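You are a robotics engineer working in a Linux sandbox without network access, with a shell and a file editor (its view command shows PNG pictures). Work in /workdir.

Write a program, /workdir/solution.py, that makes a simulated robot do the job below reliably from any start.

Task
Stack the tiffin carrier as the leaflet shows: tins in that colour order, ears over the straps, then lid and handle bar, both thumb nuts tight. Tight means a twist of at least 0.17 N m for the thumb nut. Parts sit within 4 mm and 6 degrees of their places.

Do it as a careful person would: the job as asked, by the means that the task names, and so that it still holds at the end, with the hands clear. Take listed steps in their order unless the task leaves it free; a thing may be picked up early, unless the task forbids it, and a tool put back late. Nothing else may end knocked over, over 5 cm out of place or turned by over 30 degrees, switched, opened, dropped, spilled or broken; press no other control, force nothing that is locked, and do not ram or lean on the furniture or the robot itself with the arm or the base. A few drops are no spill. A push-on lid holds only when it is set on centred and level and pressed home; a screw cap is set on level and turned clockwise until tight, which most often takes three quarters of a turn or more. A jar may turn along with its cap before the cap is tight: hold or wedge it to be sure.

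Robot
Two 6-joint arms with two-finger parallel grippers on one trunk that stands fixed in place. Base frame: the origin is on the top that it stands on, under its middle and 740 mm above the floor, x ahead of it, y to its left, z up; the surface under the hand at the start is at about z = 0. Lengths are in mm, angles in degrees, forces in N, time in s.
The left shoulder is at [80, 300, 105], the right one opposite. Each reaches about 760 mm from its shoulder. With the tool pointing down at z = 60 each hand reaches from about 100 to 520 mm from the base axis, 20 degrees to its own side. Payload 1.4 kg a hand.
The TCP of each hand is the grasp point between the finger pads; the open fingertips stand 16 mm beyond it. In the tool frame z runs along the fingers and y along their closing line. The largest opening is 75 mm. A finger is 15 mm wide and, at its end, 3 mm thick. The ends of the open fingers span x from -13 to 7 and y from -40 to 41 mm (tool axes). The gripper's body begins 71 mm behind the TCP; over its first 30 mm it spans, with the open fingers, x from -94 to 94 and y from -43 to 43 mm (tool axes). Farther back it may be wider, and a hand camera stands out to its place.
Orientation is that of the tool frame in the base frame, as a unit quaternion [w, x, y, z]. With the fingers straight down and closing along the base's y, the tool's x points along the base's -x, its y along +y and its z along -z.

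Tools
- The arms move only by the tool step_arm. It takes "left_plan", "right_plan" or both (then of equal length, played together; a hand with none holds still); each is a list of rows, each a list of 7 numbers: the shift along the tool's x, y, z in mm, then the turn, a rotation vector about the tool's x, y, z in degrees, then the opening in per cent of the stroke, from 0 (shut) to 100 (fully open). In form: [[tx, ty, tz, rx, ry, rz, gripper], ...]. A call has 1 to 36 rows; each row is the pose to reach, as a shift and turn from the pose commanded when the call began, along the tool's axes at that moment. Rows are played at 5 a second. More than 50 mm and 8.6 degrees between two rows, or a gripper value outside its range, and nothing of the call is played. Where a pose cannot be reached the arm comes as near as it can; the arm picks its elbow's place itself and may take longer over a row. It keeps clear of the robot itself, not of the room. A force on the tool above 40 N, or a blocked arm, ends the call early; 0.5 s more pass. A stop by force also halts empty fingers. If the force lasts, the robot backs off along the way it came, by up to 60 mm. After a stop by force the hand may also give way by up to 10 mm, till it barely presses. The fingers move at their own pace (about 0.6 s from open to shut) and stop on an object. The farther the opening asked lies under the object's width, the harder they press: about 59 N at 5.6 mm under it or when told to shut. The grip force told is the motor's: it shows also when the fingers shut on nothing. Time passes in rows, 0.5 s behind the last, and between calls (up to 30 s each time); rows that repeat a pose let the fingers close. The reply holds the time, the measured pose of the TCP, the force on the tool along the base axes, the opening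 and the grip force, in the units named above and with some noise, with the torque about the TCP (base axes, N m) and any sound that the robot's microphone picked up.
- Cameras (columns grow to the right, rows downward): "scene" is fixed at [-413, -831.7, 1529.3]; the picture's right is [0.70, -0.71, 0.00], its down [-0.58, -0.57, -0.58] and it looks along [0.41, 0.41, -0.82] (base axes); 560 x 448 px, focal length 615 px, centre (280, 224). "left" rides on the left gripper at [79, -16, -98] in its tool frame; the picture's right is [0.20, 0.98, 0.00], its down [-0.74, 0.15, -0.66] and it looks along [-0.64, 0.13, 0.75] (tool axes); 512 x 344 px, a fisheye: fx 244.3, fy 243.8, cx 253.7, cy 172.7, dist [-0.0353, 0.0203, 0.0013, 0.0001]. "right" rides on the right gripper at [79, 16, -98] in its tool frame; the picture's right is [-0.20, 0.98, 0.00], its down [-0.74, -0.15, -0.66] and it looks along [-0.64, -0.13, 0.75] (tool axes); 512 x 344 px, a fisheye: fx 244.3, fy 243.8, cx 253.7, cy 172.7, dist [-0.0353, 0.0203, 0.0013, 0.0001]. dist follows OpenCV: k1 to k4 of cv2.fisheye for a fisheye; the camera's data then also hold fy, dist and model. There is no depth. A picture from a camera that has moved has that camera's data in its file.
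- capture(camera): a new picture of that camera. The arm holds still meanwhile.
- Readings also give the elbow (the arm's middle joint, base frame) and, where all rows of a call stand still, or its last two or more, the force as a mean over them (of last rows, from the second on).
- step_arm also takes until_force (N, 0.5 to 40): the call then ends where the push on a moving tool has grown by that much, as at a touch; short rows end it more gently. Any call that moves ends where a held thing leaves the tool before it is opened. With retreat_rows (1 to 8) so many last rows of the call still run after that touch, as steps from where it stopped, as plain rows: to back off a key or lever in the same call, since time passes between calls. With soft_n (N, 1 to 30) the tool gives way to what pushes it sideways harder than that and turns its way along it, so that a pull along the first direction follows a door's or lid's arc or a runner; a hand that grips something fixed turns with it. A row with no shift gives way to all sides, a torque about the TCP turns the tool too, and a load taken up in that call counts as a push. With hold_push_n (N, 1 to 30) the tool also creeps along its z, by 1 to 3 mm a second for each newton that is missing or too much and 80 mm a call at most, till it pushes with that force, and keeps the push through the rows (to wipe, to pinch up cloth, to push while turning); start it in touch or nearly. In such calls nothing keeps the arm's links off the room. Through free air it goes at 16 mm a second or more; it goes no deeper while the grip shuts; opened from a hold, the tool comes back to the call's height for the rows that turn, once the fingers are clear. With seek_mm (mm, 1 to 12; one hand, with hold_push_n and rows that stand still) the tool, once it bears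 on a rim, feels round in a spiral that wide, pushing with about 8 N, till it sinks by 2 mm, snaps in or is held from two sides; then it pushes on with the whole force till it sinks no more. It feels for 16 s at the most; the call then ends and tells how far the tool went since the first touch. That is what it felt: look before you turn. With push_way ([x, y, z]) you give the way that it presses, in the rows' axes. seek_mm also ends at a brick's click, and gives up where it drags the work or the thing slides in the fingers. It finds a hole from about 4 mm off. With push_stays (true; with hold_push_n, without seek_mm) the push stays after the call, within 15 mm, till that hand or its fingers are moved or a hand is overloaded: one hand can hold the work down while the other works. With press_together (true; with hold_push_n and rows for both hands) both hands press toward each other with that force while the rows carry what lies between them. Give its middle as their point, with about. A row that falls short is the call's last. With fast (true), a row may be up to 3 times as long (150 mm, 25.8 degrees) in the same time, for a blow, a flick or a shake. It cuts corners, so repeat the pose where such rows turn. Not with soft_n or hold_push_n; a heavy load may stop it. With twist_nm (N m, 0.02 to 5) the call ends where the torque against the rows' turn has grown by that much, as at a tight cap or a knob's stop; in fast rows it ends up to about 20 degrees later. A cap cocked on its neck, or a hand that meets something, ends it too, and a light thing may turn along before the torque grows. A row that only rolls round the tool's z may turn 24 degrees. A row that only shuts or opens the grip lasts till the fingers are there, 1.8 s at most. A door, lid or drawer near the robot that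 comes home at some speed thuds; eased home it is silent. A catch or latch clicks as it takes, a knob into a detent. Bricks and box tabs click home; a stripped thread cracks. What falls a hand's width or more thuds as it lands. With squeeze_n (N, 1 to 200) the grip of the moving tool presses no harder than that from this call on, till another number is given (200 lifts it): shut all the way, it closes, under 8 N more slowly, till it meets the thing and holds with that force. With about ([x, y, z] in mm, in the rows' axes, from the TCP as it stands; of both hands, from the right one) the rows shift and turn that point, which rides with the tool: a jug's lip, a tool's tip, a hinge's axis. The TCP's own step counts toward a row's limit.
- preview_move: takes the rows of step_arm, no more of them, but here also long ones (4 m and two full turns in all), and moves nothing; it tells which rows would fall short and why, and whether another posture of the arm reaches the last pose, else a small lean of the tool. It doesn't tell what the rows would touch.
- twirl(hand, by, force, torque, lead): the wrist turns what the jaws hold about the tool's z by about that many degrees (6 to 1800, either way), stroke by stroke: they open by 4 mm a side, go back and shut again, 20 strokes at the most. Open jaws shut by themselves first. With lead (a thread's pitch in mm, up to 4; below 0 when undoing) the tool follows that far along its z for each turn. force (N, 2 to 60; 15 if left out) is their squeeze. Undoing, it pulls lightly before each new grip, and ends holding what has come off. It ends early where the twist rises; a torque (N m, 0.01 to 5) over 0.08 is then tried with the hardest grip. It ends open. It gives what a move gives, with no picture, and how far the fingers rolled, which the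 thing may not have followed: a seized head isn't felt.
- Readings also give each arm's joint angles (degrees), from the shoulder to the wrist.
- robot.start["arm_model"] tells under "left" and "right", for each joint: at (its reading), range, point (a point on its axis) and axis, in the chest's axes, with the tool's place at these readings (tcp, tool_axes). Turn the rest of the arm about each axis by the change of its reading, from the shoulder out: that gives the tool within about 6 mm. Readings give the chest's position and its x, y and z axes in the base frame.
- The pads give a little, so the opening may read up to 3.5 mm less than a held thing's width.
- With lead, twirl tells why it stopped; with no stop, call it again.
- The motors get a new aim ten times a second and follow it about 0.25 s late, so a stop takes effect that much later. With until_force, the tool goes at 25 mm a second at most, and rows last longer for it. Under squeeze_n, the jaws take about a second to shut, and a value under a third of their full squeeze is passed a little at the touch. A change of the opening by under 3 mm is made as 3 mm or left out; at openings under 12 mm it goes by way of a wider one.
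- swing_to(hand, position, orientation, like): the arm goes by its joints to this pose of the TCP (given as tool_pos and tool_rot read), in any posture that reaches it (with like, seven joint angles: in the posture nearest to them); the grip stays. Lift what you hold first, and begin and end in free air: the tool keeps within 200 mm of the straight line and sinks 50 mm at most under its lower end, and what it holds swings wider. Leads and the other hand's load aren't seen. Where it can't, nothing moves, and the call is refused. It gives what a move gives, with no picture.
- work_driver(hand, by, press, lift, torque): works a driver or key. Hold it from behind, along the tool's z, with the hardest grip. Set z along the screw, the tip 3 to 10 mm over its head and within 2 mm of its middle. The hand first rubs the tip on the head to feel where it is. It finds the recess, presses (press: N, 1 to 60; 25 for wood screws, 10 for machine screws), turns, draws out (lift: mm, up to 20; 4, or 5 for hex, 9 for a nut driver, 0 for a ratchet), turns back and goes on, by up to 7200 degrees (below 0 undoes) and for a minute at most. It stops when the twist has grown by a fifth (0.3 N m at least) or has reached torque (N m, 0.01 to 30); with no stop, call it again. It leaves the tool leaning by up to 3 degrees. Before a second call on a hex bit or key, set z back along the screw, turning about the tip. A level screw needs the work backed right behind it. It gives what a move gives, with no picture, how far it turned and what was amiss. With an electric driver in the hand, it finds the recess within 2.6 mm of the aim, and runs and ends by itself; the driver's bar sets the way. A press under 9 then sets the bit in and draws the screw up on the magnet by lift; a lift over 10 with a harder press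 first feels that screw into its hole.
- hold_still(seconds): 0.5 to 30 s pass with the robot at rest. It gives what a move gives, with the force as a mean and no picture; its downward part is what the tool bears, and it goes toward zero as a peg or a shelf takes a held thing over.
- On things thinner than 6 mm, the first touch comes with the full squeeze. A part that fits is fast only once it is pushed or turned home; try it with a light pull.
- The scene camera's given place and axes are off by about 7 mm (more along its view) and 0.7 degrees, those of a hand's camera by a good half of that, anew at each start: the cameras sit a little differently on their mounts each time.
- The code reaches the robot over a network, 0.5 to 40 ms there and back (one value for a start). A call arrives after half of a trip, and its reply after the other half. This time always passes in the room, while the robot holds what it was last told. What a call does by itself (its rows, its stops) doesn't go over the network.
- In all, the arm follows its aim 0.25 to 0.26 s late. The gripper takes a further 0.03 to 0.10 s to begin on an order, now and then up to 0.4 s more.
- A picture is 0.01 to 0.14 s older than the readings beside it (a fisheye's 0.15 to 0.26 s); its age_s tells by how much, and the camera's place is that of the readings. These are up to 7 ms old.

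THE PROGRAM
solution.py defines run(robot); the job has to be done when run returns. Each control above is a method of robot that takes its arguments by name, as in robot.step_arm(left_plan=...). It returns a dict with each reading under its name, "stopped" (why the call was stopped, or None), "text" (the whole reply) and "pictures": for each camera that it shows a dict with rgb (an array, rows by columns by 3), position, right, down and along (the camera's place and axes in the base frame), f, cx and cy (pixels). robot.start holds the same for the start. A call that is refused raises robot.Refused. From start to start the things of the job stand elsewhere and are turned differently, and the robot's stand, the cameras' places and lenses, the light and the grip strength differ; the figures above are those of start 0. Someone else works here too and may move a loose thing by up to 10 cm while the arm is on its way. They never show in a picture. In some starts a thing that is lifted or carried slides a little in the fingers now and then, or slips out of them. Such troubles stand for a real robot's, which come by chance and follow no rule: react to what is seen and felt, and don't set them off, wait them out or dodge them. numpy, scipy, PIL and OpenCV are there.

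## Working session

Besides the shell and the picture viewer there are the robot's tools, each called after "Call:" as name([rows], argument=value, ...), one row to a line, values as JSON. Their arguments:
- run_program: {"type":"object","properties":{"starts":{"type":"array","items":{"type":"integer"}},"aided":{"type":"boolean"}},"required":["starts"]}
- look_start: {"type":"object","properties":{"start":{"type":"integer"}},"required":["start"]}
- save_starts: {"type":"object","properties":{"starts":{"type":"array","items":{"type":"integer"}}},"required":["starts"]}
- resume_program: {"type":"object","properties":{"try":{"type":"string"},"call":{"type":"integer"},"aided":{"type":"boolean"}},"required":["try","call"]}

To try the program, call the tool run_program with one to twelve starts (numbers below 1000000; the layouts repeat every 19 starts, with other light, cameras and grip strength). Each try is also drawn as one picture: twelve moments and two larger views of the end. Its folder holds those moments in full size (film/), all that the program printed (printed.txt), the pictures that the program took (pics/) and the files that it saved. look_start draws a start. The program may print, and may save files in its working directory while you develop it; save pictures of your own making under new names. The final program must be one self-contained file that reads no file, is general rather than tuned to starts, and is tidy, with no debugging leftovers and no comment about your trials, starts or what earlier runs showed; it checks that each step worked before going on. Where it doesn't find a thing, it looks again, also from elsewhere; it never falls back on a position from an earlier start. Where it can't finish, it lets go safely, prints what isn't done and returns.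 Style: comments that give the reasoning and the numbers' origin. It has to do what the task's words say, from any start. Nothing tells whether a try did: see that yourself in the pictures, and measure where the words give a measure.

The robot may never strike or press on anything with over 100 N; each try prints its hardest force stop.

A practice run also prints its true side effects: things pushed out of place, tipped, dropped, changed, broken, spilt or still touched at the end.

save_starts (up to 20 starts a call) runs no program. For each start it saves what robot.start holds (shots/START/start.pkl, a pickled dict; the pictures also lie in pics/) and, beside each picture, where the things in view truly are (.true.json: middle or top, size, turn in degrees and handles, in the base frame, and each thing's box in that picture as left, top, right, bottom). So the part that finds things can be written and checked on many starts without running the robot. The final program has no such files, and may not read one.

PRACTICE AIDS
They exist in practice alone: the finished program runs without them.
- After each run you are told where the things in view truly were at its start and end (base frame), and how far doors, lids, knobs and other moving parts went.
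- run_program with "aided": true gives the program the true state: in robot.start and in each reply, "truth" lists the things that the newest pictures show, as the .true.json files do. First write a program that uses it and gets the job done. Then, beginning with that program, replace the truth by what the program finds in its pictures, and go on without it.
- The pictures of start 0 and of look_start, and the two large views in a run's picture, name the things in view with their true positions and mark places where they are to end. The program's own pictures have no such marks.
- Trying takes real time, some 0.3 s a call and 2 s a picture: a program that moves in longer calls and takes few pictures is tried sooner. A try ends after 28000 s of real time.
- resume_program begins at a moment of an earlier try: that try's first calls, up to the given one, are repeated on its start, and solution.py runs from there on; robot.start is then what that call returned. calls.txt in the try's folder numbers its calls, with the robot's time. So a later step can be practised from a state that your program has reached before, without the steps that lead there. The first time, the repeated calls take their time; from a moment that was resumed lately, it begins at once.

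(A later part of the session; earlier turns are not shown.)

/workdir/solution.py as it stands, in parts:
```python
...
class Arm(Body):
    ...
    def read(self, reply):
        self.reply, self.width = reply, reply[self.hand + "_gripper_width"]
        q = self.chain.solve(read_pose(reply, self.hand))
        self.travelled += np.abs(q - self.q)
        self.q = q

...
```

```bash
cd /workdir && export OMP_NUM_THREADS=1 && grep -ah "NOTE" runs/03[0-9]*/dev.txt | sed 's/^[0-9]* [0-9]*s //; s/[0-9.-]\+/N/g' | cut -c1-150 | sort | uniq -c | sort -rn | head -12; cat dev/tw2.py | head -30; python3 dev/tw2.py 034 2>&1 | cut -c1-200 | tail -30
```

```text
    503 NOTE step_arm {'head pan, tilt': [N, N]}
    168 NOTE hold_still {'head pan, tilt': [N, N]}
     49 NOTE step_arm {'stopped': 'stopped in row N (right hand): the torque grew by the amount asked; the commanded pose is now the measured one', 'stopped i
      6 NOTE swing_to {'head pan, tilt': [N, N]}
      2 NOTE step_arm {'stopped': 'stopped in row N (right hand): the torque grew by the amount asked; the commanded pose is now the measured one', 'head pan,
      1 NOTE step_arm {'stopped': 'stopped in row N (right hand): the held thing left the tool; the commanded pose is now the measured one', 'stopped in row N
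      1 NOTE step_arm {'right hand out of reach, approached as far as the arm can': "row N (row N: the arm can't take that pose from this posture; short by N 
# usage: tw2.py runprefix ; true turn of each nut against the bar, from the end of running down on
import sys,glob,numpy as np
for d in sorted(glob.glob(f'/workdir/runs/{sys.argv[1]}*')):
    T=open(d+'/dev.txt',errors='replace').read()
    if 'CHECKPOINT 9' not in T: continue
    out={1:[],-1:[]}
    for l in T[T.index('CHECKPOINT 7'):].splitlines():
        if 'REL nut' in l:
            a=l.split('true [')[1]; p=list(map(float,a.split(']')[0].split())); y=float(a.split(']')[1].split()[0])
            if p[2]<171.5 and abs(abs(p[0])-68.5)<4:
                o=out[int(np.sign(p[0]))]; last=[x for x in o if x!='|']
                if not last or abs((y-last[-1]+90)%180-90)>2.5: o.append(y)
        if 'CHECKPOINT 9' in l:
            for o in out.values(): o.append('|')
    s=''
    for o in out.values():
        prev=None; t=[]
        for x in o:
            if x=='|': t.append('|'); continue
            if prev is not None: t.append('%.0f'%((prev-x+20)%180-20))
            prev=x
        i=t.index('|'); s+='  ['+' '.join(t[max(i-3,0):])+']'
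    print(d[-11:],s)
34_start112   [90 90 21 | 27 14]  [136 134 16 | 25 7]
34_start113   [91 90 29 | 27 5]  [90 90 55 | 27 11]
34_start114   [99 103 67 | 27 11 7]  [135 134 27 | 28 5]
34_start115   [119 106 26 | 23 9]  [118 106 21 | 23 18]
34_start116   [121 104 17 | 24 18]  [128 125 61 | 26 6]
34_start117   [115 124 41 | 27 15]  [108 120 65 | 27 4]
34_start118   [120 105 113 | 20 14]  [105 120 23 | 27 8]
34_start121   [119 106 104 | 27 11]  [127 126 33 | 24 9]
34_start124   [120 103 8 | 28 26 4]  [135 135 133 | 29 4]
34_start126   [119 106 20 | 25 21]  [135 135 11 | 24 12]
34_start127   [135 135 32 | 23 13]  [120 106 22 | 21 10]
34_start128   [83 66 8 | 27 11]  [106 106 6 | 26 11]
```

```bash
cd /workdir && cat src/c_view.py; dev/build.sh; python3 - <<'E'
import re,ast
s=open('/workdir/solution.py').read(); t=ast.parse(s)
names=set()
for n in ast.walk(t):
    if isinstance(n,(ast.FunctionDef,ast.ClassDef)): names.add(n.name)
    if isinstance(n,ast.Name) and isinstance(n.ctx,ast.Store): names.add(n.id)
    if isinstance(n,ast.Attribute) and isinstance(n.ctx,ast.Store): names.add(n.attr)
loads=set(n.id for n in ast.walk(t) if isinstance(n,ast.Name) and isinstance(n.ctx,ast.Load))|set(n.attr for n in ast.walk(t) if isinstance(n,ast.Attribute) and isinstance(n.ctx,ast.Load))
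print('never read:',names-loads)
for f in ast.walk(t):
    if isinstance(f,ast.FunctionDef):
        st={n.id for n in ast.walk(f) if isinstance(n,ast.Name) and isinstance(n.ctx,ast.Store)}|{a.arg for a in f.args.args}
        ld={n.id for n in ast.walk(f) if isinstance(n,ast.Name) and isinstance(n.ctx,ast.Load)}
        if st-ld-{'_','self'}: print(f.name,st-ld-{'_','self'})
print([ (i+1,len(l)) for i,l in enumerate(s.splitlines()) if len(l)>120])
E
```

```text
# ---------------------------------------------------------------- pictures

def traits(rgb):
    """Per colour, how much it is what each kind of edge has on its inner side (ANY has no such trait)."""
    r, g, b = rgb[..., 0], rgb[..., 1], rgb[..., 2]
    top, low = np.maximum(np.maximum(r, g), b), np.minimum(np.minimum(r, g), b)
    # The constants in the divisors keep the grain of dark pixels from passing for colour.
    light = 0.5 * np.log(np.maximum(r + g + b, 0) + 30)
    gold = np.minimum(r, g)
    return np.stack([0 * r, -light, light, (low - top) / (top + 20),
                     np.maximum(g - np.maximum(r, b), 0) / (g + 20), (gold - b) / (gold + 20)], -1)


def contrast(inner, outer, kind):
    """How well the colours on an edge's two sides suit its kind: about 0.1 or more at a clear edge."""
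    kind = np.broadcast_to(kind, inner.shape[:-1])
    signed = np.take_along_axis(traits(inner) - traits(outer), kind[..., None], -1)[..., 0]
    plain = np.abs(inner - outer).sum(-1) / ((inner + outer).sum(-1) + 60)
    return np.where(kind == ANY, plain, signed)


# A finger in the tool frame, measured in the other hand's pictures: at each z, the x of its back edge
# and its thickness. Its front edge, on the camera's side, runs straight.
FINGER = [(16, -5, 2.5), (-10, -30, 6.5), (-35, -62, 16), (-42, -94, 19), (-62, -94, 22)]
FINGER_FRONT = 7.0


def finger_hulls(opening):
    """Convex pieces of the gripper in the tool frame, as its own and the other hand's camera show it."""
    hulls = [[[x, y, z] for x in (-94, 7) for y in (-48, 48) for z in (-62, -110)]]
    for side in (-1, 1):
        for piece in (FINGER[:2], FINGER[1:3], FINGER[2:]):
            hulls.append([[x, side * (opening / 2 + y), z] for z, back, thick in piece
                          for x in (back, FINGER_FRONT) for y in (0, thick)])
    return [np.array(h, float) for h in hulls]


class View:
    """One picture of a hand camera. T is the camera's pose in the base frame, as best known."""

    def __init__(self, picture, gain=1.0):
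        self.rgb = cv2.GaussianBlur(picture["rgb"].astype(np.float32) * np.float32(gain), (0, 0), 0.6)
        self.focal = np.array([picture["f"], picture["fy"]])
        self.centre = np.array([picture["cx"], picture["cy"]])
        self.bend = np.r_[np.asarray(picture["dist"])[::-1], 1.0]
        axes = np.array([picture["right"], picture["down"], picture["along"]]).T
        self.T = pose(Rotation.from_matrix(axes).as_matrix(), picture["position"])
        rows, columns = np.indices(self.rgb.shape[:2])
        # The lens's image circle ends about 262 px from the centre.
        self.free = (np.hypot(columns - self.centre[0], rows - self.centre[1]) < 256).astype(np.uint8)
        self.free[:3] = self.free[-3:] = self.free[:, :3] = self.free[:, -3:] = 0

    def mask_gripper(self, mount, opening):
        for hull in finger_hulls(opening):
            corners = apply(inv(mount), hull)
            for face in ConvexHull(corners).simplices:
                rim = np.concatenate([np.linspace(corners[face[i - 1]], corners[face[i]], 6) for i in range(3)])
                outline = np.round(self.pixels(rim)).astype(np.int32)
                cv2.fillPoly(self.free, [outline], 0)
                cv2.polylines(self.free, [outline], True, 0, 4)

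    def pixels(self, points):
        """Where points given in the camera's own frame show."""
        off = np.maximum(np.hypot(points[..., 0], points[..., 1]), 1e-9)
        angle = np.arctan2(off, points[..., 2])
        scale = angle * np.polyval(self.bend, np.minimum(angle, 1.6) ** 2) / off
        return points[..., :2] * scale[..., None] * self.focal + self.centre

    def project(self, points):
        return self.pixels((np.asarray(points, float) - self.T[:3, 3]) @ self.T[:3, :3])

    def on_level(self, uv, z):
        """The point at height z that a pixel shows; NaN above the horizon."""
        m = (np.asarray(uv, float) - self.centre) / self.focal
        angle = bent = np.maximum(np.linalg.norm(m, axis=-1, keepdims=True), 1e-9)
        for _ in range(5):
            angle = bent / np.polyval(self.bend, angle ** 2)
        ray = np.concatenate([m * np.sin(angle) / bent, np.cos(angle)], -1) @ self.T[:3, :3].T
        reach = (z - self.T[2, 3]) / ray[..., 2:]
        return self.T[:3, 3] + ray * np.where(reach > 0, reach, np.nan)

    def shows(self, uv):
        at = np.clip(np.round(np.nan_to_num(uv)), 0, np.array(self.free.shape[::-1]) - 1).astype(int)
        return self.free[at[..., 1], at[..., 0]] > 0

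    def colours(self, uv, how=cv2.INTER_LINEAR):
        spots = np.asarray(uv, np.float32).reshape(-1, 2)
        grid = np.pad(spots, ((0, 1024 - len(spots) % 1024), (0, 0))).reshape(-1, 1024, 2)
        found = cv2.remap(self.rgb, grid, None, how, borderMode=cv2.BORDER_REPLICATE)
        return found.reshape(-1, 3)[:len(spots)].reshape(np.shape(uv)[:-1] + (3,))

    def patch(self, T, rows):
        """The colours at those of a part's points that the picture shows."""
        uv = self.project(apply(T, rows[:, :3]))
        return self.colours(uv)[self.shows(uv)]

    def lay(self, rows, T):
        """Pixels and outward picture normals of edge samples of a part at T (one pose or many)."""
        M = inv(self.T) @ T
        uv, ahead, off = (self.pixels(apply(M, rows[:, :3] + 0.1 * step))
                          for step in (0, rows[:, 3:6], rows[:, 6:9]))
        normal = unit(ahead - uv)[..., ::-1] * [1, -1]
        return uv, normal * np.where(((off - uv) * normal).sum(-1, keepdims=True) < 0, -1, 1)

    def slopes(self, rows, T, normal):
        """How far (px, outward) each edge sample moves for each component of a nudge of its part."""
        uv = self.project(apply(T, rows[:, None, :3] + 0.01 * np.vstack([np.zeros(3), np.eye(3)])))
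        shift = ((uv[:, 1:] - uv[:, :1]) * normal[:, None]).sum(-1) / 0.01
        return np.c_[shift, np.radians(np.cross(rows[:, :3], shift))]

    def rate(self, rows, uv, normal, width):
        """Per edge sample, from 0 to 1, whether the picture has such an edge within width pixels."""
        fit = contrast(self.colours(uv - width * normal), self.colours(uv + width * normal), rows[:, 9].astype(int))
        return np.clip(fit / 0.2, -0.3, 1) * self.shows(uv)

    def trace(self, kinds, uv, normal, reach):
        """For each edge sample the offset (px, outward) of the likeliest edge near it, and its strength."""
        steps = np.arange(-reach - 2, reach + 2.1, 0.5)
        spots = uv[:, None] + steps[:, None] * normal[:, None]
        beside = (normal[:, ::-1] * [1, -1])[:, None]
        profile = sum(self.colours(spots + k * beside, cv2.INTER_CUBIC) for k in (-1, 0, 1)) / 3
        slope = np.linalg.norm(profile[:, 4:-2] - profile[:, 2:-4], axis=-1)
        suits = np.clip(np.max([share * contrast(profile[:, :-6], profile[:, 6:], kind) for kind, share in kinds], 0) / 0.06, 0, 1)
        strength = (slope / (slope + 12) * suits)[:, 1:-1]
        before, here, after = slope[:, :-2], slope[:, 1:-1], slope[:, 2:]
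        offset = steps[4:-4] + 0.25 * (after - before) / np.maximum(2 * here - before - after, 1e-6)
        strength = strength * ((here >= before) & (here > after)) * self.shows(spots[:, 4:-4])
        best = np.argmax(strength * np.exp(-(steps[4:-4] / reach) ** 2), axis=1)[:, None]
        return np.take_along_axis(offset, best, 1)[:, 0], np.take_along_axis(strength, best, 1)[:, 0]
2384 solution.py
never read: {'_', 'run'}
edges {'eye'}
likely {'view', 'sighting'}
swatches {'eye'}
likely {'view'}
edges {'eye'}
likely {'view'}
swatches {'eye'}
[(261, 124), (435, 122), (493, 121), (513, 121), (684, 131), (719, 121), (730, 122), (1019, 128), (1051, 125), (1070, 123), (1088, 122), (1263, 121), (1440, 121), (1513, 122), (1546, 124), (1707, 129), (1710, 121), (1846, 124), (1850, 126), (2013, 128), (2165, 121)]
```

```bash
cd /workdir && awk 'length>120 {print NR": "$0}' solution.py
```

```text
261:         return np.where(outward < 0, crossing, 0).max(-1, initial=0) < np.where(outward > 0, crossing, 1).min(-1, initial=1)
435:         rows = [flanks(ring(self.RIM, self.RIM_Z, DARK, 60), self.WIRE, eye), sides(self.WALL, 16, 42, ANY, 6, eye), foot]
493:             rows += [ring(self.HOLE, self.TOP, DARK, 8, s * SPAN), sides(self.POST, 6, 28, ANY, 3, eye, s * self.POST_X)]
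513:         for radius, z, way, count in ((self.RIM, self.TOP, 1, 42), (self.RIM, self.FOOT, -1, 42), (self.HUB, 0, -1, 20)):
684:         suits = np.clip(np.max([share * contrast(profile[:, :-6], profile[:, 6:], kind) for kind, share in kinds], 0) / 0.06, 0, 1)
719:                 trust = strength * np.where(sure, 1, 0.4) / (1 + ((offset - slopes @ step) / band) ** 2) ** 2 / 0.35 ** 2
730:         self.merit = (strength * np.exp(-(left / 0.7) ** 2) * np.where(sure, 1, 0.4)).sum() / np.where(sure, 1, 0.4).sum()
1019:                 + [Solid(centre, [radius] * 3, True) for centre, radius in zip(*self.balls(self.q, self.width)) if radius > 15])
1051:                                                          orientation=[w, x, y, z], like=self.feels("joint angles").tolist()))
1070:                 raise Halted("a move of the %s arm fell short (%s)" % (self.hand, self.reply["stopped"] or "out of reach"))
1088:         """Aim each joint ahead by its friction, and by its sag under the load; learn both from the miss, at this rate."""
1263:         return [solid.moved(part.place()) for part in self.known() if part not in without for solid in part.shape.solids]
1440:             peaks = distinct([peak for level in levels for peak in outline_peaks(view, shape, level, middle, 260, 8)], 8)
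1513:         """The table stands in a corner. Its left wall is half a metre off at least, and a hand's length past any part."""
1546:             # The fingers open or close on the way. Cloth and other things that aren't part of the job are up to 60 mm high.
1707:             self.view(self.alone(self.nearer(middle)), middle, 0.7 * far, far, eyes[-2:], steepness=45, without=self.world.parts)
1710:             shown = view.shows(view.project(spots)) & (np.linalg.norm(spots - eyes[-1], axis=1) < 0.9 * part.shape.sight)
1846:         height = np.max([r * sine - z * cosine for r, z in ((NUT.HUB, 0), (NUT.RIM, NUT.FOOT), (NUT.RIM, NUT.TOP))], axis=0)
1850:         cost = np.abs(tip) + 100 * ~rights_itself + np.max([apart(spots, each.chain.base) for each in self.world.arms], 0) / 3
2013:                 index = self.hands.best(helper, [raised(tools, 14), raised(tools, 40)], lean / 8 + (roll / 60) ** 2, NARROW, ())
2165:         """Like tool_at, but a tin is 25 mm higher, as its bottom has to clear the studs, and may tip a little for it."""
```

```bash
cd /workdir && wc -l src/*.py solution.py && awk 'length>120 {print FILENAME": "FNR": "length}' src/*.py && cat dev/build.sh && cat dev/ed.py
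```

```text
   207 src/a_core.py
   352 src/b_shapes.py
   131 src/c_view.py
   203 src/d_find.py
   312 src/e_arm.py
   294 src/f_world.py
   160 src/g_plan.py
   241 src/h_hand.py
   194 src/i_nut.py
   315 src/j_job.py
  2384 solution.py
  4793 total
src/b_shapes.py: 54: 124
src/b_shapes.py: 228: 122
src/b_shapes.py: 286: 121
src/b_shapes.py: 306: 121
src/c_view.py: 125: 131
src/d_find.py: 29: 121
src/d_find.py: 40: 122
src/e_arm.py: 126: 128
src/e_arm.py: 158: 125
src/e_arm.py: 177: 123
src/e_arm.py: 195: 122
src/f_world.py: 62: 121
src/f_world.py: 242: 121
src/g_plan.py: 21: 122
src/g_plan.py: 54: 124
src/g_plan.py: 158: 184
src/h_hand.py: 57: 129
src/h_hand.py: 60: 121
src/h_hand.py: 199: 124
src/h_hand.py: 203: 126
src/i_nut.py: 104: 149
src/i_nut.py: 128: 128
src/j_job.py: 90: 121
src/j_job.py: 150: 199
#!/bin/sh
# usage: dev/build.sh [extra dev files]; without arguments builds the final program (lines ending in "# dev" dropped)
cd /workdir
if [ $# -eq 0 ]; then cat src/*.py | grep -v '# dev$' > solution.py; else cat src/*.py dev/harness.py "$@" > solution.py; fi
python3 -m py_compile solution.py && wc -l solution.py
def sub(f,a,b):
    f='/workdir/'+(f if '/' in f else 'src/'+f); s=open(f).read(); assert s.count(a)==1,(f,s.count(a),a); open(f,'w').write(s.replace(a,b))
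def between(f,a,b,new):
    """replace from the start of a up to (not including) b; b=None: to the end"""
    f='/workdir/'+(f if '/' in f else 'src/'+f); s=open(f).read(); assert s.count(a)==1,(f,s.count(a),a); i=s.index(a); j=len(s) if b is None else s.index(b,i+len(a)); open(f,'w').write(s[:i]+new+s[j:])
```

```bash
cd /workdir && cat src/a_core.py src/b_shapes.py
```

```text
from functools import lru_cache, partial
from itertools import permutations

import cv2
import numpy as np
from scipy.spatial import ConvexHull, KDTree
from scipy.spatial.transform import Rotation

UP = np.array([0.0, 0.0, 1.0])
LEVEL = np.array([1.0, 1.0, 0.0])
FINGERS_DOWN = np.diag([-1.0, 1.0, -1.0])
CHANCE = np.random.default_rng(0)


def unit(v):
    v = np.asarray(v, float)
    return v / np.maximum(np.linalg.norm(v, axis=-1, keepdims=True), 1e-12)


def rot(vec_deg):
    """Rotation matrix of a rotation vector in degrees."""
    return Rotation.from_rotvec(np.radians(vec_deg)).as_matrix()


def rotvec(R):
    return np.degrees(Rotation.from_matrix(R).as_rotvec())


def pose(R=None, p=(0, 0, 0)):
    R, p = np.eye(3) if R is None else np.asarray(R), np.asarray(p, float)
    T = np.zeros(np.broadcast_shapes(R.shape[:-2], p.shape[:-1]) + (4, 4))
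    T[..., :3, :3], T[..., :3, 3], T[..., 3, 3] = R, p, 1
    return T


def inv(T):
    R = np.swapaxes(T[..., :3, :3], -1, -2)
    return pose(R, -(R @ T[..., :3, 3:])[..., 0])


def apply(T, pts):
    pts = np.asarray(pts, float)
    if T.ndim == 2:
        return pts @ T[:3, :3].T + T[:3, 3]
    return pts @ np.swapaxes(T[..., :3, :3], -1, -2) + T[..., None, :3, 3]


def nudge(step):
    """The pose that a shift (mm) and a turn (rotation vector, degrees) make."""
    step = np.asarray(step, float)
    return pose(rot(step[..., 3:]), step[..., :3])


def gap(A, B):
    """The nudge, in A's own axes, that takes A to B."""
    D = inv(A) @ B
    return np.concatenate([D[..., :3, 3], rotvec(D[..., :3, :3])], -1)


def shifted(T, step):
    return pose(None, step) @ T


def raised(T, height):
    return shifted(T, UP * height)


def upright(point, yaw=0.0):
    return pose(spin(2, yaw), point)


def tilt(T):
    return np.degrees(np.arccos(np.clip(T[..., 2, 2], -1, 1)))


def apart(a, b):
    """Distance as seen from above."""
    return np.linalg.norm(np.subtract(a, b)[..., :2], axis=-1)


def most(verdicts):
    return len(verdicts) >= 6 and np.mean(verdicts) > 0.6


def wrap(a, period=360.0):
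    return (a + period / 2) % period - period / 2


def heading(v):
    return float(np.degrees(np.arctan2(v[1], v[0])))


def flat(angle):
    a = np.radians(angle)
    return np.array([np.cos(a), np.sin(a), 0.0])


def tool_axes(yaw, lean=0.0, side=0.0):
    """Fingers down, the camera looking along `yaw`; `lean` swings the fingertips that way."""
    return spin(2, yaw) @ spin(0, side) @ spin(1, -np.asarray(lean, float)) @ FINGERS_DOWN


def read_pose(reply, hand):
    w, x, y, z = reply[hand + "_tool_rot"]
    return pose(Rotation.from_quat([x, y, z, w]).as_matrix(), reply[hand + "_tool_pos"])


def spin(axis, deg):
    """Rotation matrices about one of the axes (0, 1, 2) for an array of angles."""
    a = np.radians(np.asarray(deg, float))
    R = np.zeros(a.shape + (3, 3))
    i, j = (axis + 1) % 3, (axis + 2) % 3
    R[..., axis, axis] = 1
    R[..., i, i] = R[..., j, j] = np.cos(a)
    R[..., j, i] = np.sin(a)
    R[..., i, j] = -np.sin(a)
    return R


class Chain:
    """An arm's kinematics in closed form: a turn at the base, three pitches, a wrist's yaw and roll.

    Angles count from the posture HOME, in which every joint's axis lies along a base axis,
    and in the sense of that base axis, so they mean the same for both arms.
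    """
    MOVING = [0, 1, 3, 4, 5, 6]
    HOME = np.array([0.0, 0.0, 90.0, 90.0, 90.0, 0.0])
    AXES = [2, 1, 1, 1, 0, 2]

    def __init__(self, start, hand):
        model = start["arm_model"][hand]
        chest = pose(np.array(start["chest axes"]).T, start["chest position"])
        T, points, signs = chest, [], []
        for j, home, k in zip(self.MOVING, self.HOME, self.AXES):
            axis, point = unit(model["axis"][j]), np.array(model["point"][j])
            points.append(apply(T, point))
            signs.append(np.sign((T[:3, :3] @ axis)[k]))
            R = rot(axis * (home - model["at"][j]))
            T = T @ pose(R, point - R @ point)
        self.sign = np.array(signs)
        self.range = np.sort((np.array(model["range"])[self.MOVING] - self.HOME[:, None]) * self.sign[:, None])
        self.base = points[0] * LEVEL
        # The last two axes meet in one point, which lies in the arm's upright plane.
        wrist = np.array([points[5][0], 0.0, points[4][2]])
        plane = np.array([self.base, *points[1:4], wrist, wrist])
        plane[:, 1] = self.base[1]
        self.links = np.diff(np.vstack([plane, apply(T, model["tcp"])]), axis=0)
        # The upper arm and the forearm: their lengths, and their angles from the vertical at HOME.
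        self.lengths = np.linalg.norm(self.links[1:3], axis=1)
        self.rest = np.arctan2(self.links[1:3, 0], self.links[1:3, 2])

    def frames(self, q):
        """Tool pose, the joints' places and the joints' axes; q may hold many postures."""
        q = np.asarray(q, float)
        R, p, points, axes = np.eye(3), np.broadcast_to(self.base, q.shape[:-1] + (3,)), [], []
        for j, k in enumerate(self.AXES):
            R = R @ spin(k, q[..., j])
            points.append(p)
            axes.append(R[..., k])
            p = p + R @ self.links[j]
        return pose(R @ FINGERS_DOWN, p), np.stack(points, -2), np.stack(axes, -2)

    def forward(self, q):
        return self.frames(q)[0]

    def jacobian(self, q):
        """Tool shift (mm) and turn (degrees) for each joint's degree."""
        T, points, axes = self.frames(q)
        return np.vstack([np.radians(np.cross(axes, T[:3, 3] - points)).T, axes.T])

    def solve(self, T):
        """Joint angles, elbow up, for one or many tool poses; NaN where the arm is too short."""
        R = T[..., :3, :3] @ FINGERS_DOWN
        wrist = T[..., :3, 3] - R @ self.links[5] - self.base
        turn = np.degrees(np.arctan2(wrist[..., 1], wrist[..., 0]))
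        M = spin(2, -turn) @ R
        pitch = np.degrees(np.arctan2(M[..., 0, 2], M[..., 2, 2]))
        yaw = np.degrees(np.arcsin(np.clip(-M[..., 1, 2], -1, 1)))
        roll = np.degrees(np.arctan2(M[..., 1, 0], M[..., 1, 1]))
        last = spin(1, pitch) @ self.links[3]
        x = np.hypot(wrist[..., 0], wrist[..., 1]) - last[..., 0] - self.links[0][0]
        z = wrist[..., 2] - last[..., 2] - self.links[0][2]
        (upper, fore), rest = self.lengths, self.rest
        with np.errstate(invalid="ignore"):
            bend = np.arccos((x * x + z * z - upper ** 2 - fore ** 2) / (2 * upper * fore))
        shoulder = np.arctan2(x, z) - np.arctan2(fore * np.sin(bend), upper + fore * np.cos(bend))
        shoulder, elbow = np.degrees(shoulder - rest[0]), np.degrees(bend - rest[1] + rest[0])
        return np.stack([turn, shoulder, elbow, pitch - shoulder - elbow, yaw, roll], -1)

    def margin(self, q):
        """Degrees left to the nearest joint limit. Near full stretch, 3 mm of reach count as a degree."""
        bend = np.radians(q[..., 2]) + self.rest[1] - self.rest[0]
        reach = self.lengths.sum() * (1 - np.cos(bend / 2))
        spare = np.minimum(q - self.range[:, 0], self.range[:, 1] - q).min(-1)
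        return np.nan_to_num(np.minimum(spare, reach / 3), nan=-99.0)

    def burden(self, q):
        """The torque (N m) that the arm's own weight puts on each joint, from guessed masses (kg)."""
        T, points, axes = self.frames(q)
        _, shoulder, elbow, pitch, wrist, _ = np.moveaxis(points, -2, 0)
        lumps = [(1.5, (shoulder + elbow) / 2), (1.0, (elbow + pitch) / 2), (0.5, wrist + 55 * axes[..., 4, :]),
                 (0.4, wrist), (0.6, T[..., :3, :] @ [-40, 0, -90, 1])]
        torque = np.zeros(np.shape(q))
        for last, (mass, middle) in enumerate(lumps, 2):
            lever = middle[..., None, :] - points[..., :last, :]
            torque[..., :last] += (np.cross(lever, -9.81e-3 * mass * UP) * axes[..., :last, :]).sum(-1)
        return torque


# ---------------------------------------------------------------- shapes

BOTH = (-1, 1)

# What sets the inner side of an edge apart from its outer side.
ANY, DARK, LIGHT, STEEL, GREEN, BRASS = range(6)


class Solid:
    """A box, or with round_ a cylinder along its z: it hides what is behind it and is kept clear of."""

    def __init__(self, centre, half, round_=False, axes=None):
        self.T, self.half, self.round = pose(axes, centre), np.array(half, float), round_

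    def moved(self, T):
        T = T @ self.T
        return Solid(T[:3, 3], self.half, self.round, T[:3, :3])

    def local(self, points):
        return (points - self.T[:3, 3]) @ self.T[:3, :3]

    def distance(self, points):
        p = np.abs(self.local(points))
        if self.round:
            p = np.stack([np.hypot(p[..., 0], p[..., 1]), p[..., 2]], -1) - self.half[1:]
        else:
            p = p - self.half
        return np.sqrt((np.maximum(p, 0) ** 2).sum(-1)) + np.minimum(p.max(-1), 0)

    def hides(self, eye, points, grow):
        """Whether the lines of sight from eye to points pass through the solid, grown by so much."""
        o, half = self.local(eye), self.half + grow
        d = self.local(points) - o + 1e-9
        near, far = (-np.sign(d) * half - o) / d, (np.sign(d) * half - o) / d
        if self.round:
            a, b = (d[..., :2] ** 2).sum(-1), d[..., :2] @ o[:2]
            room = b * b - a * (o[:2] @ o[:2] - half[0] ** 2)
            root = np.sign(room) * np.sqrt(np.abs(room))
            near[..., :2], far[..., :2] = ((-b - root) / a)[..., None], ((-b + root) / a)[..., None]
        return np.maximum(near.max(-1), 0) < np.minimum(far.min(-1), 1)


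class Hull:
    """The convex body round some corners; it only hides."""

    def __init__(self, corners):
        self.faces = ConvexHull(corners).equations

    def hides(self, eye, points, grow):
        outward = (points - eye) @ self.faces[:, :3].T + 1e-9
        crossing = (grow - self.faces @ [*eye, 1]) / outward
        return np.where(outward < 0, crossing, 0).max(-1, initial=0) < np.where(outward > 0, crossing, 1).min(-1, initial=1)


def block(x0, x1, half_y, z0, z1):
    return Solid([(x0 + x1) / 2, 0, (z0 + z1) / 2], [abs(x1 - x0) / 2, half_y, (z1 - z0) / 2])


def drum(radius, z0, z1, x=0.0):
    return Solid([x, 0, (z0 + z1) / 2], [radius, radius, (z1 - z0) / 2], True)


def beads(points, radius):
    """Balls as rows of x, y, z and radius: what moves is checked against solids in this form."""
    return np.c_[points, np.full(len(points), radius)]


def edges(points, along, outward, kind):
    """Samples of an edge as rows: place (3), direction (3), the way off the part (3), kind."""
    rows = np.empty((len(points), 10))
    rows[:, :3], rows[:, 3:6], rows[:, 6:9], rows[:, 9] = points, along, outward, kind
    return rows


def line(a, b, outward, kind, count):
    a, b = np.array(a, float), np.array(b, float)
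    share = (np.arange(count) + 1.0) / (count + 1)
    return edges(a + share[:, None] * (b - a), unit(b - a), outward, kind)


def ring(radius, z, kind, count, x=0.0):
    a = (np.arange(count) + 0.5) * 2 * np.pi / count
    out = np.stack([np.cos(a), np.sin(a), 0 * a], -1)
    return edges(out * radius + [x, 0, z], out[:, [1, 0, 2]] * [-1, 1, 0], out, kind)


def oblong(x0, x1, half_y, z, kind, counts, way=1):
    """The four sides of a level rectangle; counts are for the sides at x0, at x1 and along x."""
    out = np.sign(x1 - x0) * way
    return np.vstack([line([x0, -half_y, z], [x0, half_y, z], [-out, 0, 0], kind, counts[0]),
                      line([x1, -half_y, z], [x1, half_y, z], [out, 0, 0], kind, counts[1])]
                     + [line([x0, s * half_y, z], [x1, s * half_y, z], [0, s * way, 0], kind, counts[2])
                        for s in BOTH])


def flanks(core, radius, eye):
    """Both outlines, as seen from eye, of a round rod or wire whose middle runs along core."""
    out = unit(np.cross(core[:, 3:6], core[:, :3] - eye))
    # Blur keeps the two edges of a thin line about a pixel (0.004 rad) from its middle.
    radius = np.maximum(radius, 0.004 * np.linalg.norm(core[:, :3] - eye, axis=1, keepdims=True))
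    return np.vstack([edges(core[:, :3] + s * radius * out, core[:, 3:6], s * out, core[:, 9]) for s in BOTH])


def brim(radius, z, round_off, kind, count, eye):
    """The outline, as seen from eye, of a round plate whose edge is rounded off."""
    core = ring(radius - round_off, z, kind, count)
    both = flanks(core, round_off, eye)
    return both[(both[:, 6:9] * np.tile(core[:, 6:9], (2, 1))).sum(1) > 0]


def sides(radius, z0, z1, kind, count, eye, x=0.0):
    """The two upright outlines of a cylinder as seen from eye."""
    foot = np.array([x, 0.0, 0.0])
    turn = np.degrees(np.arccos(radius / max(apart(eye, foot), radius)))
    ways = [flat(heading(eye - foot) + s * turn) for s in BOTH]
    return np.vstack([line(foot + radius * w + z0 * UP, foot + radius * w + z1 * UP, w, kind, count) for w in ways])


def facing(rows, eye):
    """Which samples of a ring lie on the side of its cylinder that eye sees."""
    return ((eye - rows[:, :3]) * rows[:, 6:9]).sum(1) > 0


# The parts. Their axes: z up from the middle of the underside, x through the straps, ears or holes.
# All sizes (mm) were measured by fitting these edges to close pictures of the parts.

SPAN = 68.5  # from the carrier's middle to each strap
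BOARD = 8.0  # the thickness of the boards that the parts are laid out on
# Heights of the parts' undersides in the finished carrier. Each tin's foot sinks 4 mm into the rim below it.
TIN_SEATS = [8.5, 49.4, 90.3]
LID_SEAT, BAR_SEAT, NUT_SEAT = 129.5, 157.0, 163.0
THREAD, PITCH = 5.0, 0.8  # a nut drops onto its M5 stud until it is this far above its seat


class Shape:
    """A kind of part: `outline` is the level figure it is searched by, `edges` are what it is measured by."""
    round = False     # it looks the same at any turn
    bold = False      # its outline is unmistakable
    grounded = False  # it stands upright on the table itself
    sight = 560.0     # it is measured from up to this far
    close = 200, 290  # and best from this far
    room = 90.0       # two of a kind can't stand nearer to each other than this
    plenty = 40       # so many telling edge samples have to be in view for a find or a miss to count
    enough = 0.6      # the share of them that a right fit finds
    width = None      # how thick it is where the fingers take it
    outline, solids, balls = None, (), None

    def edges(self, eye):
        raise NotImplementedError

    def groups(self, rows):
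        """Sets of edge samples, each of which has to be found for a fit to be right."""
        return [rows[:, 9] != ANY]

    def likely(self, view, sighting):
        """Whether a match of the edges also has the part's colours: much else here is round, too."""
        return True

    def swatches(self, eye):
        """Sets of points whose colours matter."""
        return []


class Frame(Shape):
    grounded, sight, plenty, enough = True, 470.0, 110, 0.52
    DISC, DISC_Z, DISC_EDGE = 62.8, 6.8, 0.5
    TAB_X, TAB_Y, TAB_Z = 76.5, 9.2, 7.0
    STRAP_X, STRAP_Y, STRAP_TOP = 2.4, 6.9, 156.6
    STUD, STUD_TOP = 2.4, 173.0

    def __init__(self):
        self.outline = ring(self.DISC, self.DISC_Z, STEEL, 32)
        self.solids = [drum(self.DISC - 1, 0, self.DISC_Z - 0.5)]
        for x in (-SPAN, SPAN):
            self.solids += [block(x - self.STRAP_X, x + self.STRAP_X, self.STRAP_Y, 0, self.STRAP_TOP),
                            drum(self.STUD, self.STRAP_TOP - 1, self.STUD_TOP, x)]

    def edges(self, eye):
        rows = [brim(self.DISC, self.DISC_Z, self.DISC_EDGE, STEEL, 60, eye)]
        for s in BOTH:
            x = s * SPAN
            # The steel mirrors its surroundings, so only that level faces are lighter than upright ones is sure.
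            top = oblong(x - self.STRAP_X, x + self.STRAP_X, self.STRAP_Y, self.STRAP_TOP, ANY, (4, 4, 1))
            top[facing(top, eye), 9] = LIGHT
            rows += [oblong(s * self.DISC, s * self.TAB_X, self.TAB_Y, self.TAB_Z, STEEL, (0, 3, 2)), top,
                     sides(self.STUD, self.STRAP_TOP, self.STUD_TOP, ANY, 8, eye, x)]
            tip = brim(self.STUD, self.STUD_TOP - 0.9, 0.9, ANY, 10, eye - [x, 0, 0]) + np.eye(10)[0] * x
            rows += [tip[(eye - tip[:, :3])[:, :2] @ (eye[:2] - [x, 0]) > apart(eye, [x, 0, 0]) ** 2]]
            rows += [line([x + dx, y, 10], [x + dx, y, 162], [dx, y, 0], ANY, 16)
                     for dx in (-self.STRAP_X, self.STRAP_X) for y in (-self.STRAP_Y, self.STRAP_Y)]
        return np.vstack(rows)

    def groups(self, rows):
        high = rows[:, 2] > 10
        return [~high] + [high & (rows[:, 0] * s > 0) for s in BOTH]

    def likely(self, view, sighting):
        grey = most(traits(view.patch(sighting.T, ring(50, self.DISC_Z, ANY, 24)))[:, STEEL] > -0.2)
        # A tin's white inside is much like the disc, but has a dark rim all round.
        rim = ring(self.DISC + 2.9, self.DISC_Z, DARK, 40)
        uv, normal = view.lay(rim, sighting.T)
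        rimmed = most((view.rate(rim, uv, normal, 1.3) > 0.3)[view.shows(uv)])
        return grey and not rimmed and self.groups(sighting.rows)[0].sum() > 40


class Tin(Shape):
    bold, plenty = True, 100
    RIM, RIM_Z, WIRE = 58.5, 43.65, 1.3
    WALL, WALL_FOOT = 59.9, 3.9
    EAR_X, EAR_Y, EAR_FOOT, EAR_TOP = 74.9, 10.9, 27.2, 36.8
    SLOT_X, SLOT_Y = 3.45, 8.0
    width = 2 * WIRE

    def __init__(self):
        inner = ring(self.RIM - self.WIRE, self.RIM_Z, LIGHT, 32)
        self.outline = np.vstack([inner, ring(self.RIM + self.WIRE, self.RIM_Z, DARK, 32)[::2]])
        self.solids = [drum(self.WALL - 1, 0, self.RIM_Z - 2)]
        self.solids += [block(s * self.RIM, s * self.EAR_X, self.EAR_Y, self.EAR_FOOT, self.EAR_TOP) for s in BOTH]
        self.balls = np.vstack([beads(ring(49, z, ANY, 16)[:, :3], 12) for z in (12, 34)]
                               + [beads([[0, 0, 40]], 40), beads([[s * 67, 0, 32] for s in BOTH], 12)])

    def edges(self, eye):
        foot = ring(self.WALL, self.WALL_FOOT, ANY, 80)
        foot = foot[facing(foot, eye)]
        foot[:, 6:9] = -UP
        rows = [flanks(ring(self.RIM, self.RIM_Z, DARK, 60), self.WIRE, eye), sides(self.WALL, 16, 42, ANY, 6, eye), foot]
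        for s in BOTH:
            near, far = s * (SPAN - self.SLOT_X), s * (SPAN + self.SLOT_X)
            rows += [oblong(s * 60, s * self.EAR_X, self.EAR_Y, self.EAR_TOP, STEEL, (0, 5, 4)),
                     oblong(near, far, self.SLOT_Y, self.EAR_TOP, LIGHT, (3, 3, 2), -1),
                     oblong(s * 60, s * self.EAR_X, self.EAR_Y, self.EAR_FOOT, ANY, (0, 3, 2))]
            rows += [line([s * self.EAR_X, y, self.EAR_FOOT], [s * self.EAR_X, y, self.EAR_TOP], [s, y, 0], ANY, 3)
                     for y in (-self.EAR_Y, self.EAR_Y)]
        return np.vstack(rows)

    def ears(self, sighting):
        """By how many edge samples the ears bear a sighting out. At a wrong turn, under 45 % of them are found."""
        return (sighting.found[np.abs(sighting.rows[:, 0]) > self.WALL + 1] - 0.45).sum() if sighting.count else -np.inf

    def swatches(self, eye):
        # The outer wall between its white pattern and its ears, where it faces the camera.
        rows = ring(self.WALL, 24, ANY, 40)
        return [rows[(unit(eye - rows[:, :3]) * rows[:, 6:9]).sum(1) > 0.3, :3]]


class Lid(Shape):
    round = bold = True
    EDGE, EDGE_Z = 60.0, 8.0
    KNOB, KNOB_FOOT, KNOB_TOP = 9.5, 15.0, 27.0
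    SHOULDER = np.array([40.0, 0.0, 11.5])  # a point on its dome
    width = 2 * KNOB

    def __init__(self):
        self.outline = ring(self.EDGE, self.EDGE_Z, GREEN, 32)
        self.solids = [drum(self.EDGE - 1, 0, self.EDGE_Z - 0.5), drum(30, 0, 12),
                       drum(self.KNOB - 1, 0, self.KNOB_TOP)]
        self.balls = np.vstack([beads(ring(radius, 8, ANY, count)[:, :3], 8) for radius, count in ((53, 24), (30, 12))])

    def edges(self, eye):
        return np.vstack([ring(self.EDGE, self.EDGE_Z, GREEN, 60), ring(self.KNOB - 0.5, self.KNOB_TOP, LIGHT, 12),
                          sides(self.KNOB, self.KNOB_FOOT, self.KNOB_TOP, BRASS, 2, eye)])

    def likely(self, view, sighting):
        return most(traits(view.patch(sighting.T, ring(45, 11, ANY, 24)))[:, GREEN] > 0.06)


class Bar(Shape):
    END, SIDE, TOP, HOLE = 79.9, 8.9, 6.0, 2.9
    GRIP, GRIP_X, GRIP_Z = 7.3, 17.7, 36.3
    POST, POST_X = 2.8, 24.0
    width = 2 * GRIP

    def __init__(self):
        self.outline = oblong(-self.END, self.END, self.SIDE, self.TOP, STEEL, (2, 2, 10))
        self.solids = [block(-self.END, self.END, self.SIDE, 0, self.TOP),
                       Solid([0, 0, self.GRIP_Z], [self.GRIP, self.GRIP, self.GRIP_X], True, spin(1, 90))]
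        self.solids += [drum(self.POST, 0, self.GRIP_Z + 2, s * self.POST_X) for s in BOTH]
        self.balls = beads([[x, 0, 10] for x in np.linspace(-72, 72, 13)], 10)

    def edges(self, eye):
        core = line([-self.GRIP_X, 0, self.GRIP_Z], [self.GRIP_X, 0, self.GRIP_Z], UP, DARK, 6)
        rows = [oblong(-self.END, self.END, self.SIDE, self.TOP, STEEL, (5, 5, 20)), flanks(core, self.GRIP, eye)]
        for s in BOTH:
            rows += [ring(self.HOLE, self.TOP, DARK, 8, s * SPAN), sides(self.POST, 6, 28, ANY, 3, eye, s * self.POST_X)]
        return np.vstack(rows)

    def likely(self, view, sighting):
        # Its long sides alone would also fit when it is slid along itself.
        return most(sighting.found[np.abs(sighting.rows[:, 6]) > 0.8])


class Nut(Shape):
    round, sight, close, room, plenty, enough = True, 380.0, (130, 190), 15.0, 34, 0.72
    RIM, FOOT, TOP, BORE, HUB = 12.25, 4.3, 14.0, 2.4, 5.6
    MIDDLE = (FOOT + TOP) / 2 * UP
    width = 2 * RIM

    def __init__(self):
        self.solids = [drum(self.RIM, self.FOOT, self.TOP), drum(self.HUB, 0, self.FOOT + 1)]
        self.balls = beads(ring(7, 7, ANY, 6)[:, :3], 6)

    def edges(self, eye):
        rows = [sides(self.RIM, self.FOOT, self.TOP, BRASS, 5, eye), sides(self.HUB, 0, self.FOOT, BRASS, 2, eye)]
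        for radius, z, way, count in ((self.RIM, self.TOP, 1, 42), (self.RIM, self.FOOT, -1, 42), (self.HUB, 0, -1, 20)):
            rim = ring(radius, z, BRASS, count)
            near, slant = facing(rim, eye), way * unit(eye - z * UP)[2]
            rim[near, 6:9] = way * UP
            # Where two of its own faces meet in the picture, both sides are brass.
            behind = rim[:, :3] + 0.7 * rim[:, 6:9]
            behind = [solid.hides(eye, 2 * behind - eye, 0) for solid in self.solids]
            rim[np.any(behind, axis=0), 9] = ANY
            rows.append(rim)
            if slant > 0.35 and z != self.FOOT:
                rows.append(ring(self.BORE, z, DARK, 10))
        return np.vstack(rows)

    def groups(self, rows):
        return [rows[:, 9] == BRASS, rows[:, 9] == DARK]

    def likely(self, view, sighting):
        return most(traits(view.patch(sighting.T, ring(7, 9, ANY, 16)))[:, BRASS] > 0.35)


class Leaflet(Shape):
    """An A3 sheet that leans back by 30 degrees. Its origin is under its lower edge's middle, x points into it."""
    grounded, sight = True, 700.0
    SHEET = pose(spin(1, -60), [0, 0, 4.3])  # on the sheet, x runs up it and y to the left
    HIGH, HALF = 301.7, 210.7
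    LID_AT, LID = (46.0, -101.0), 34.0  # the green lid in the drawing "from above"
    STACK_AT, BANDS = 103.0, (22.0, 35.5, 48.0)  # the finished carrier, and its tins from the lowest up

    def __init__(self):
        lid = ring(self.LID, 0, GREEN, 20)
        lid[:, :2] += self.LID_AT
        rows = np.vstack([oblong(0, self.HIGH, self.HALF, 0, LIGHT, (20, 12, 12)), lid[np.abs(lid[:, 6]) > 0.3]])
        self.outline = np.c_[apply(self.SHEET, rows[:, :3]), rows[:, 3:6] @ self.SHEET[:3, :3].T,
                             rows[:, 6:9] @ self.SHEET[:3, :3].T, rows[:, 9]]
        self.solids = [block(0, self.HIGH, self.HALF, -6, 0).moved(self.SHEET), block(70, 193, self.HALF, 0, 110)]

    def edges(self, eye):
        return self.outline

    def likely(self, view, sighting):
        return most(sighting.found[sighting.rows[:, 9] == GREEN])

    def swatches(self, eye):
        return [apply(self.SHEET, [[up, self.STACK_AT + y, 0.5] for y in range(-10, 11, 2)]) for up in self.BANDS]


FRAME, TIN, LID, BAR, NUT, LEAFLET = Frame(), Tin(), Lid(), Bar(), Nut(), Leaflet()
```

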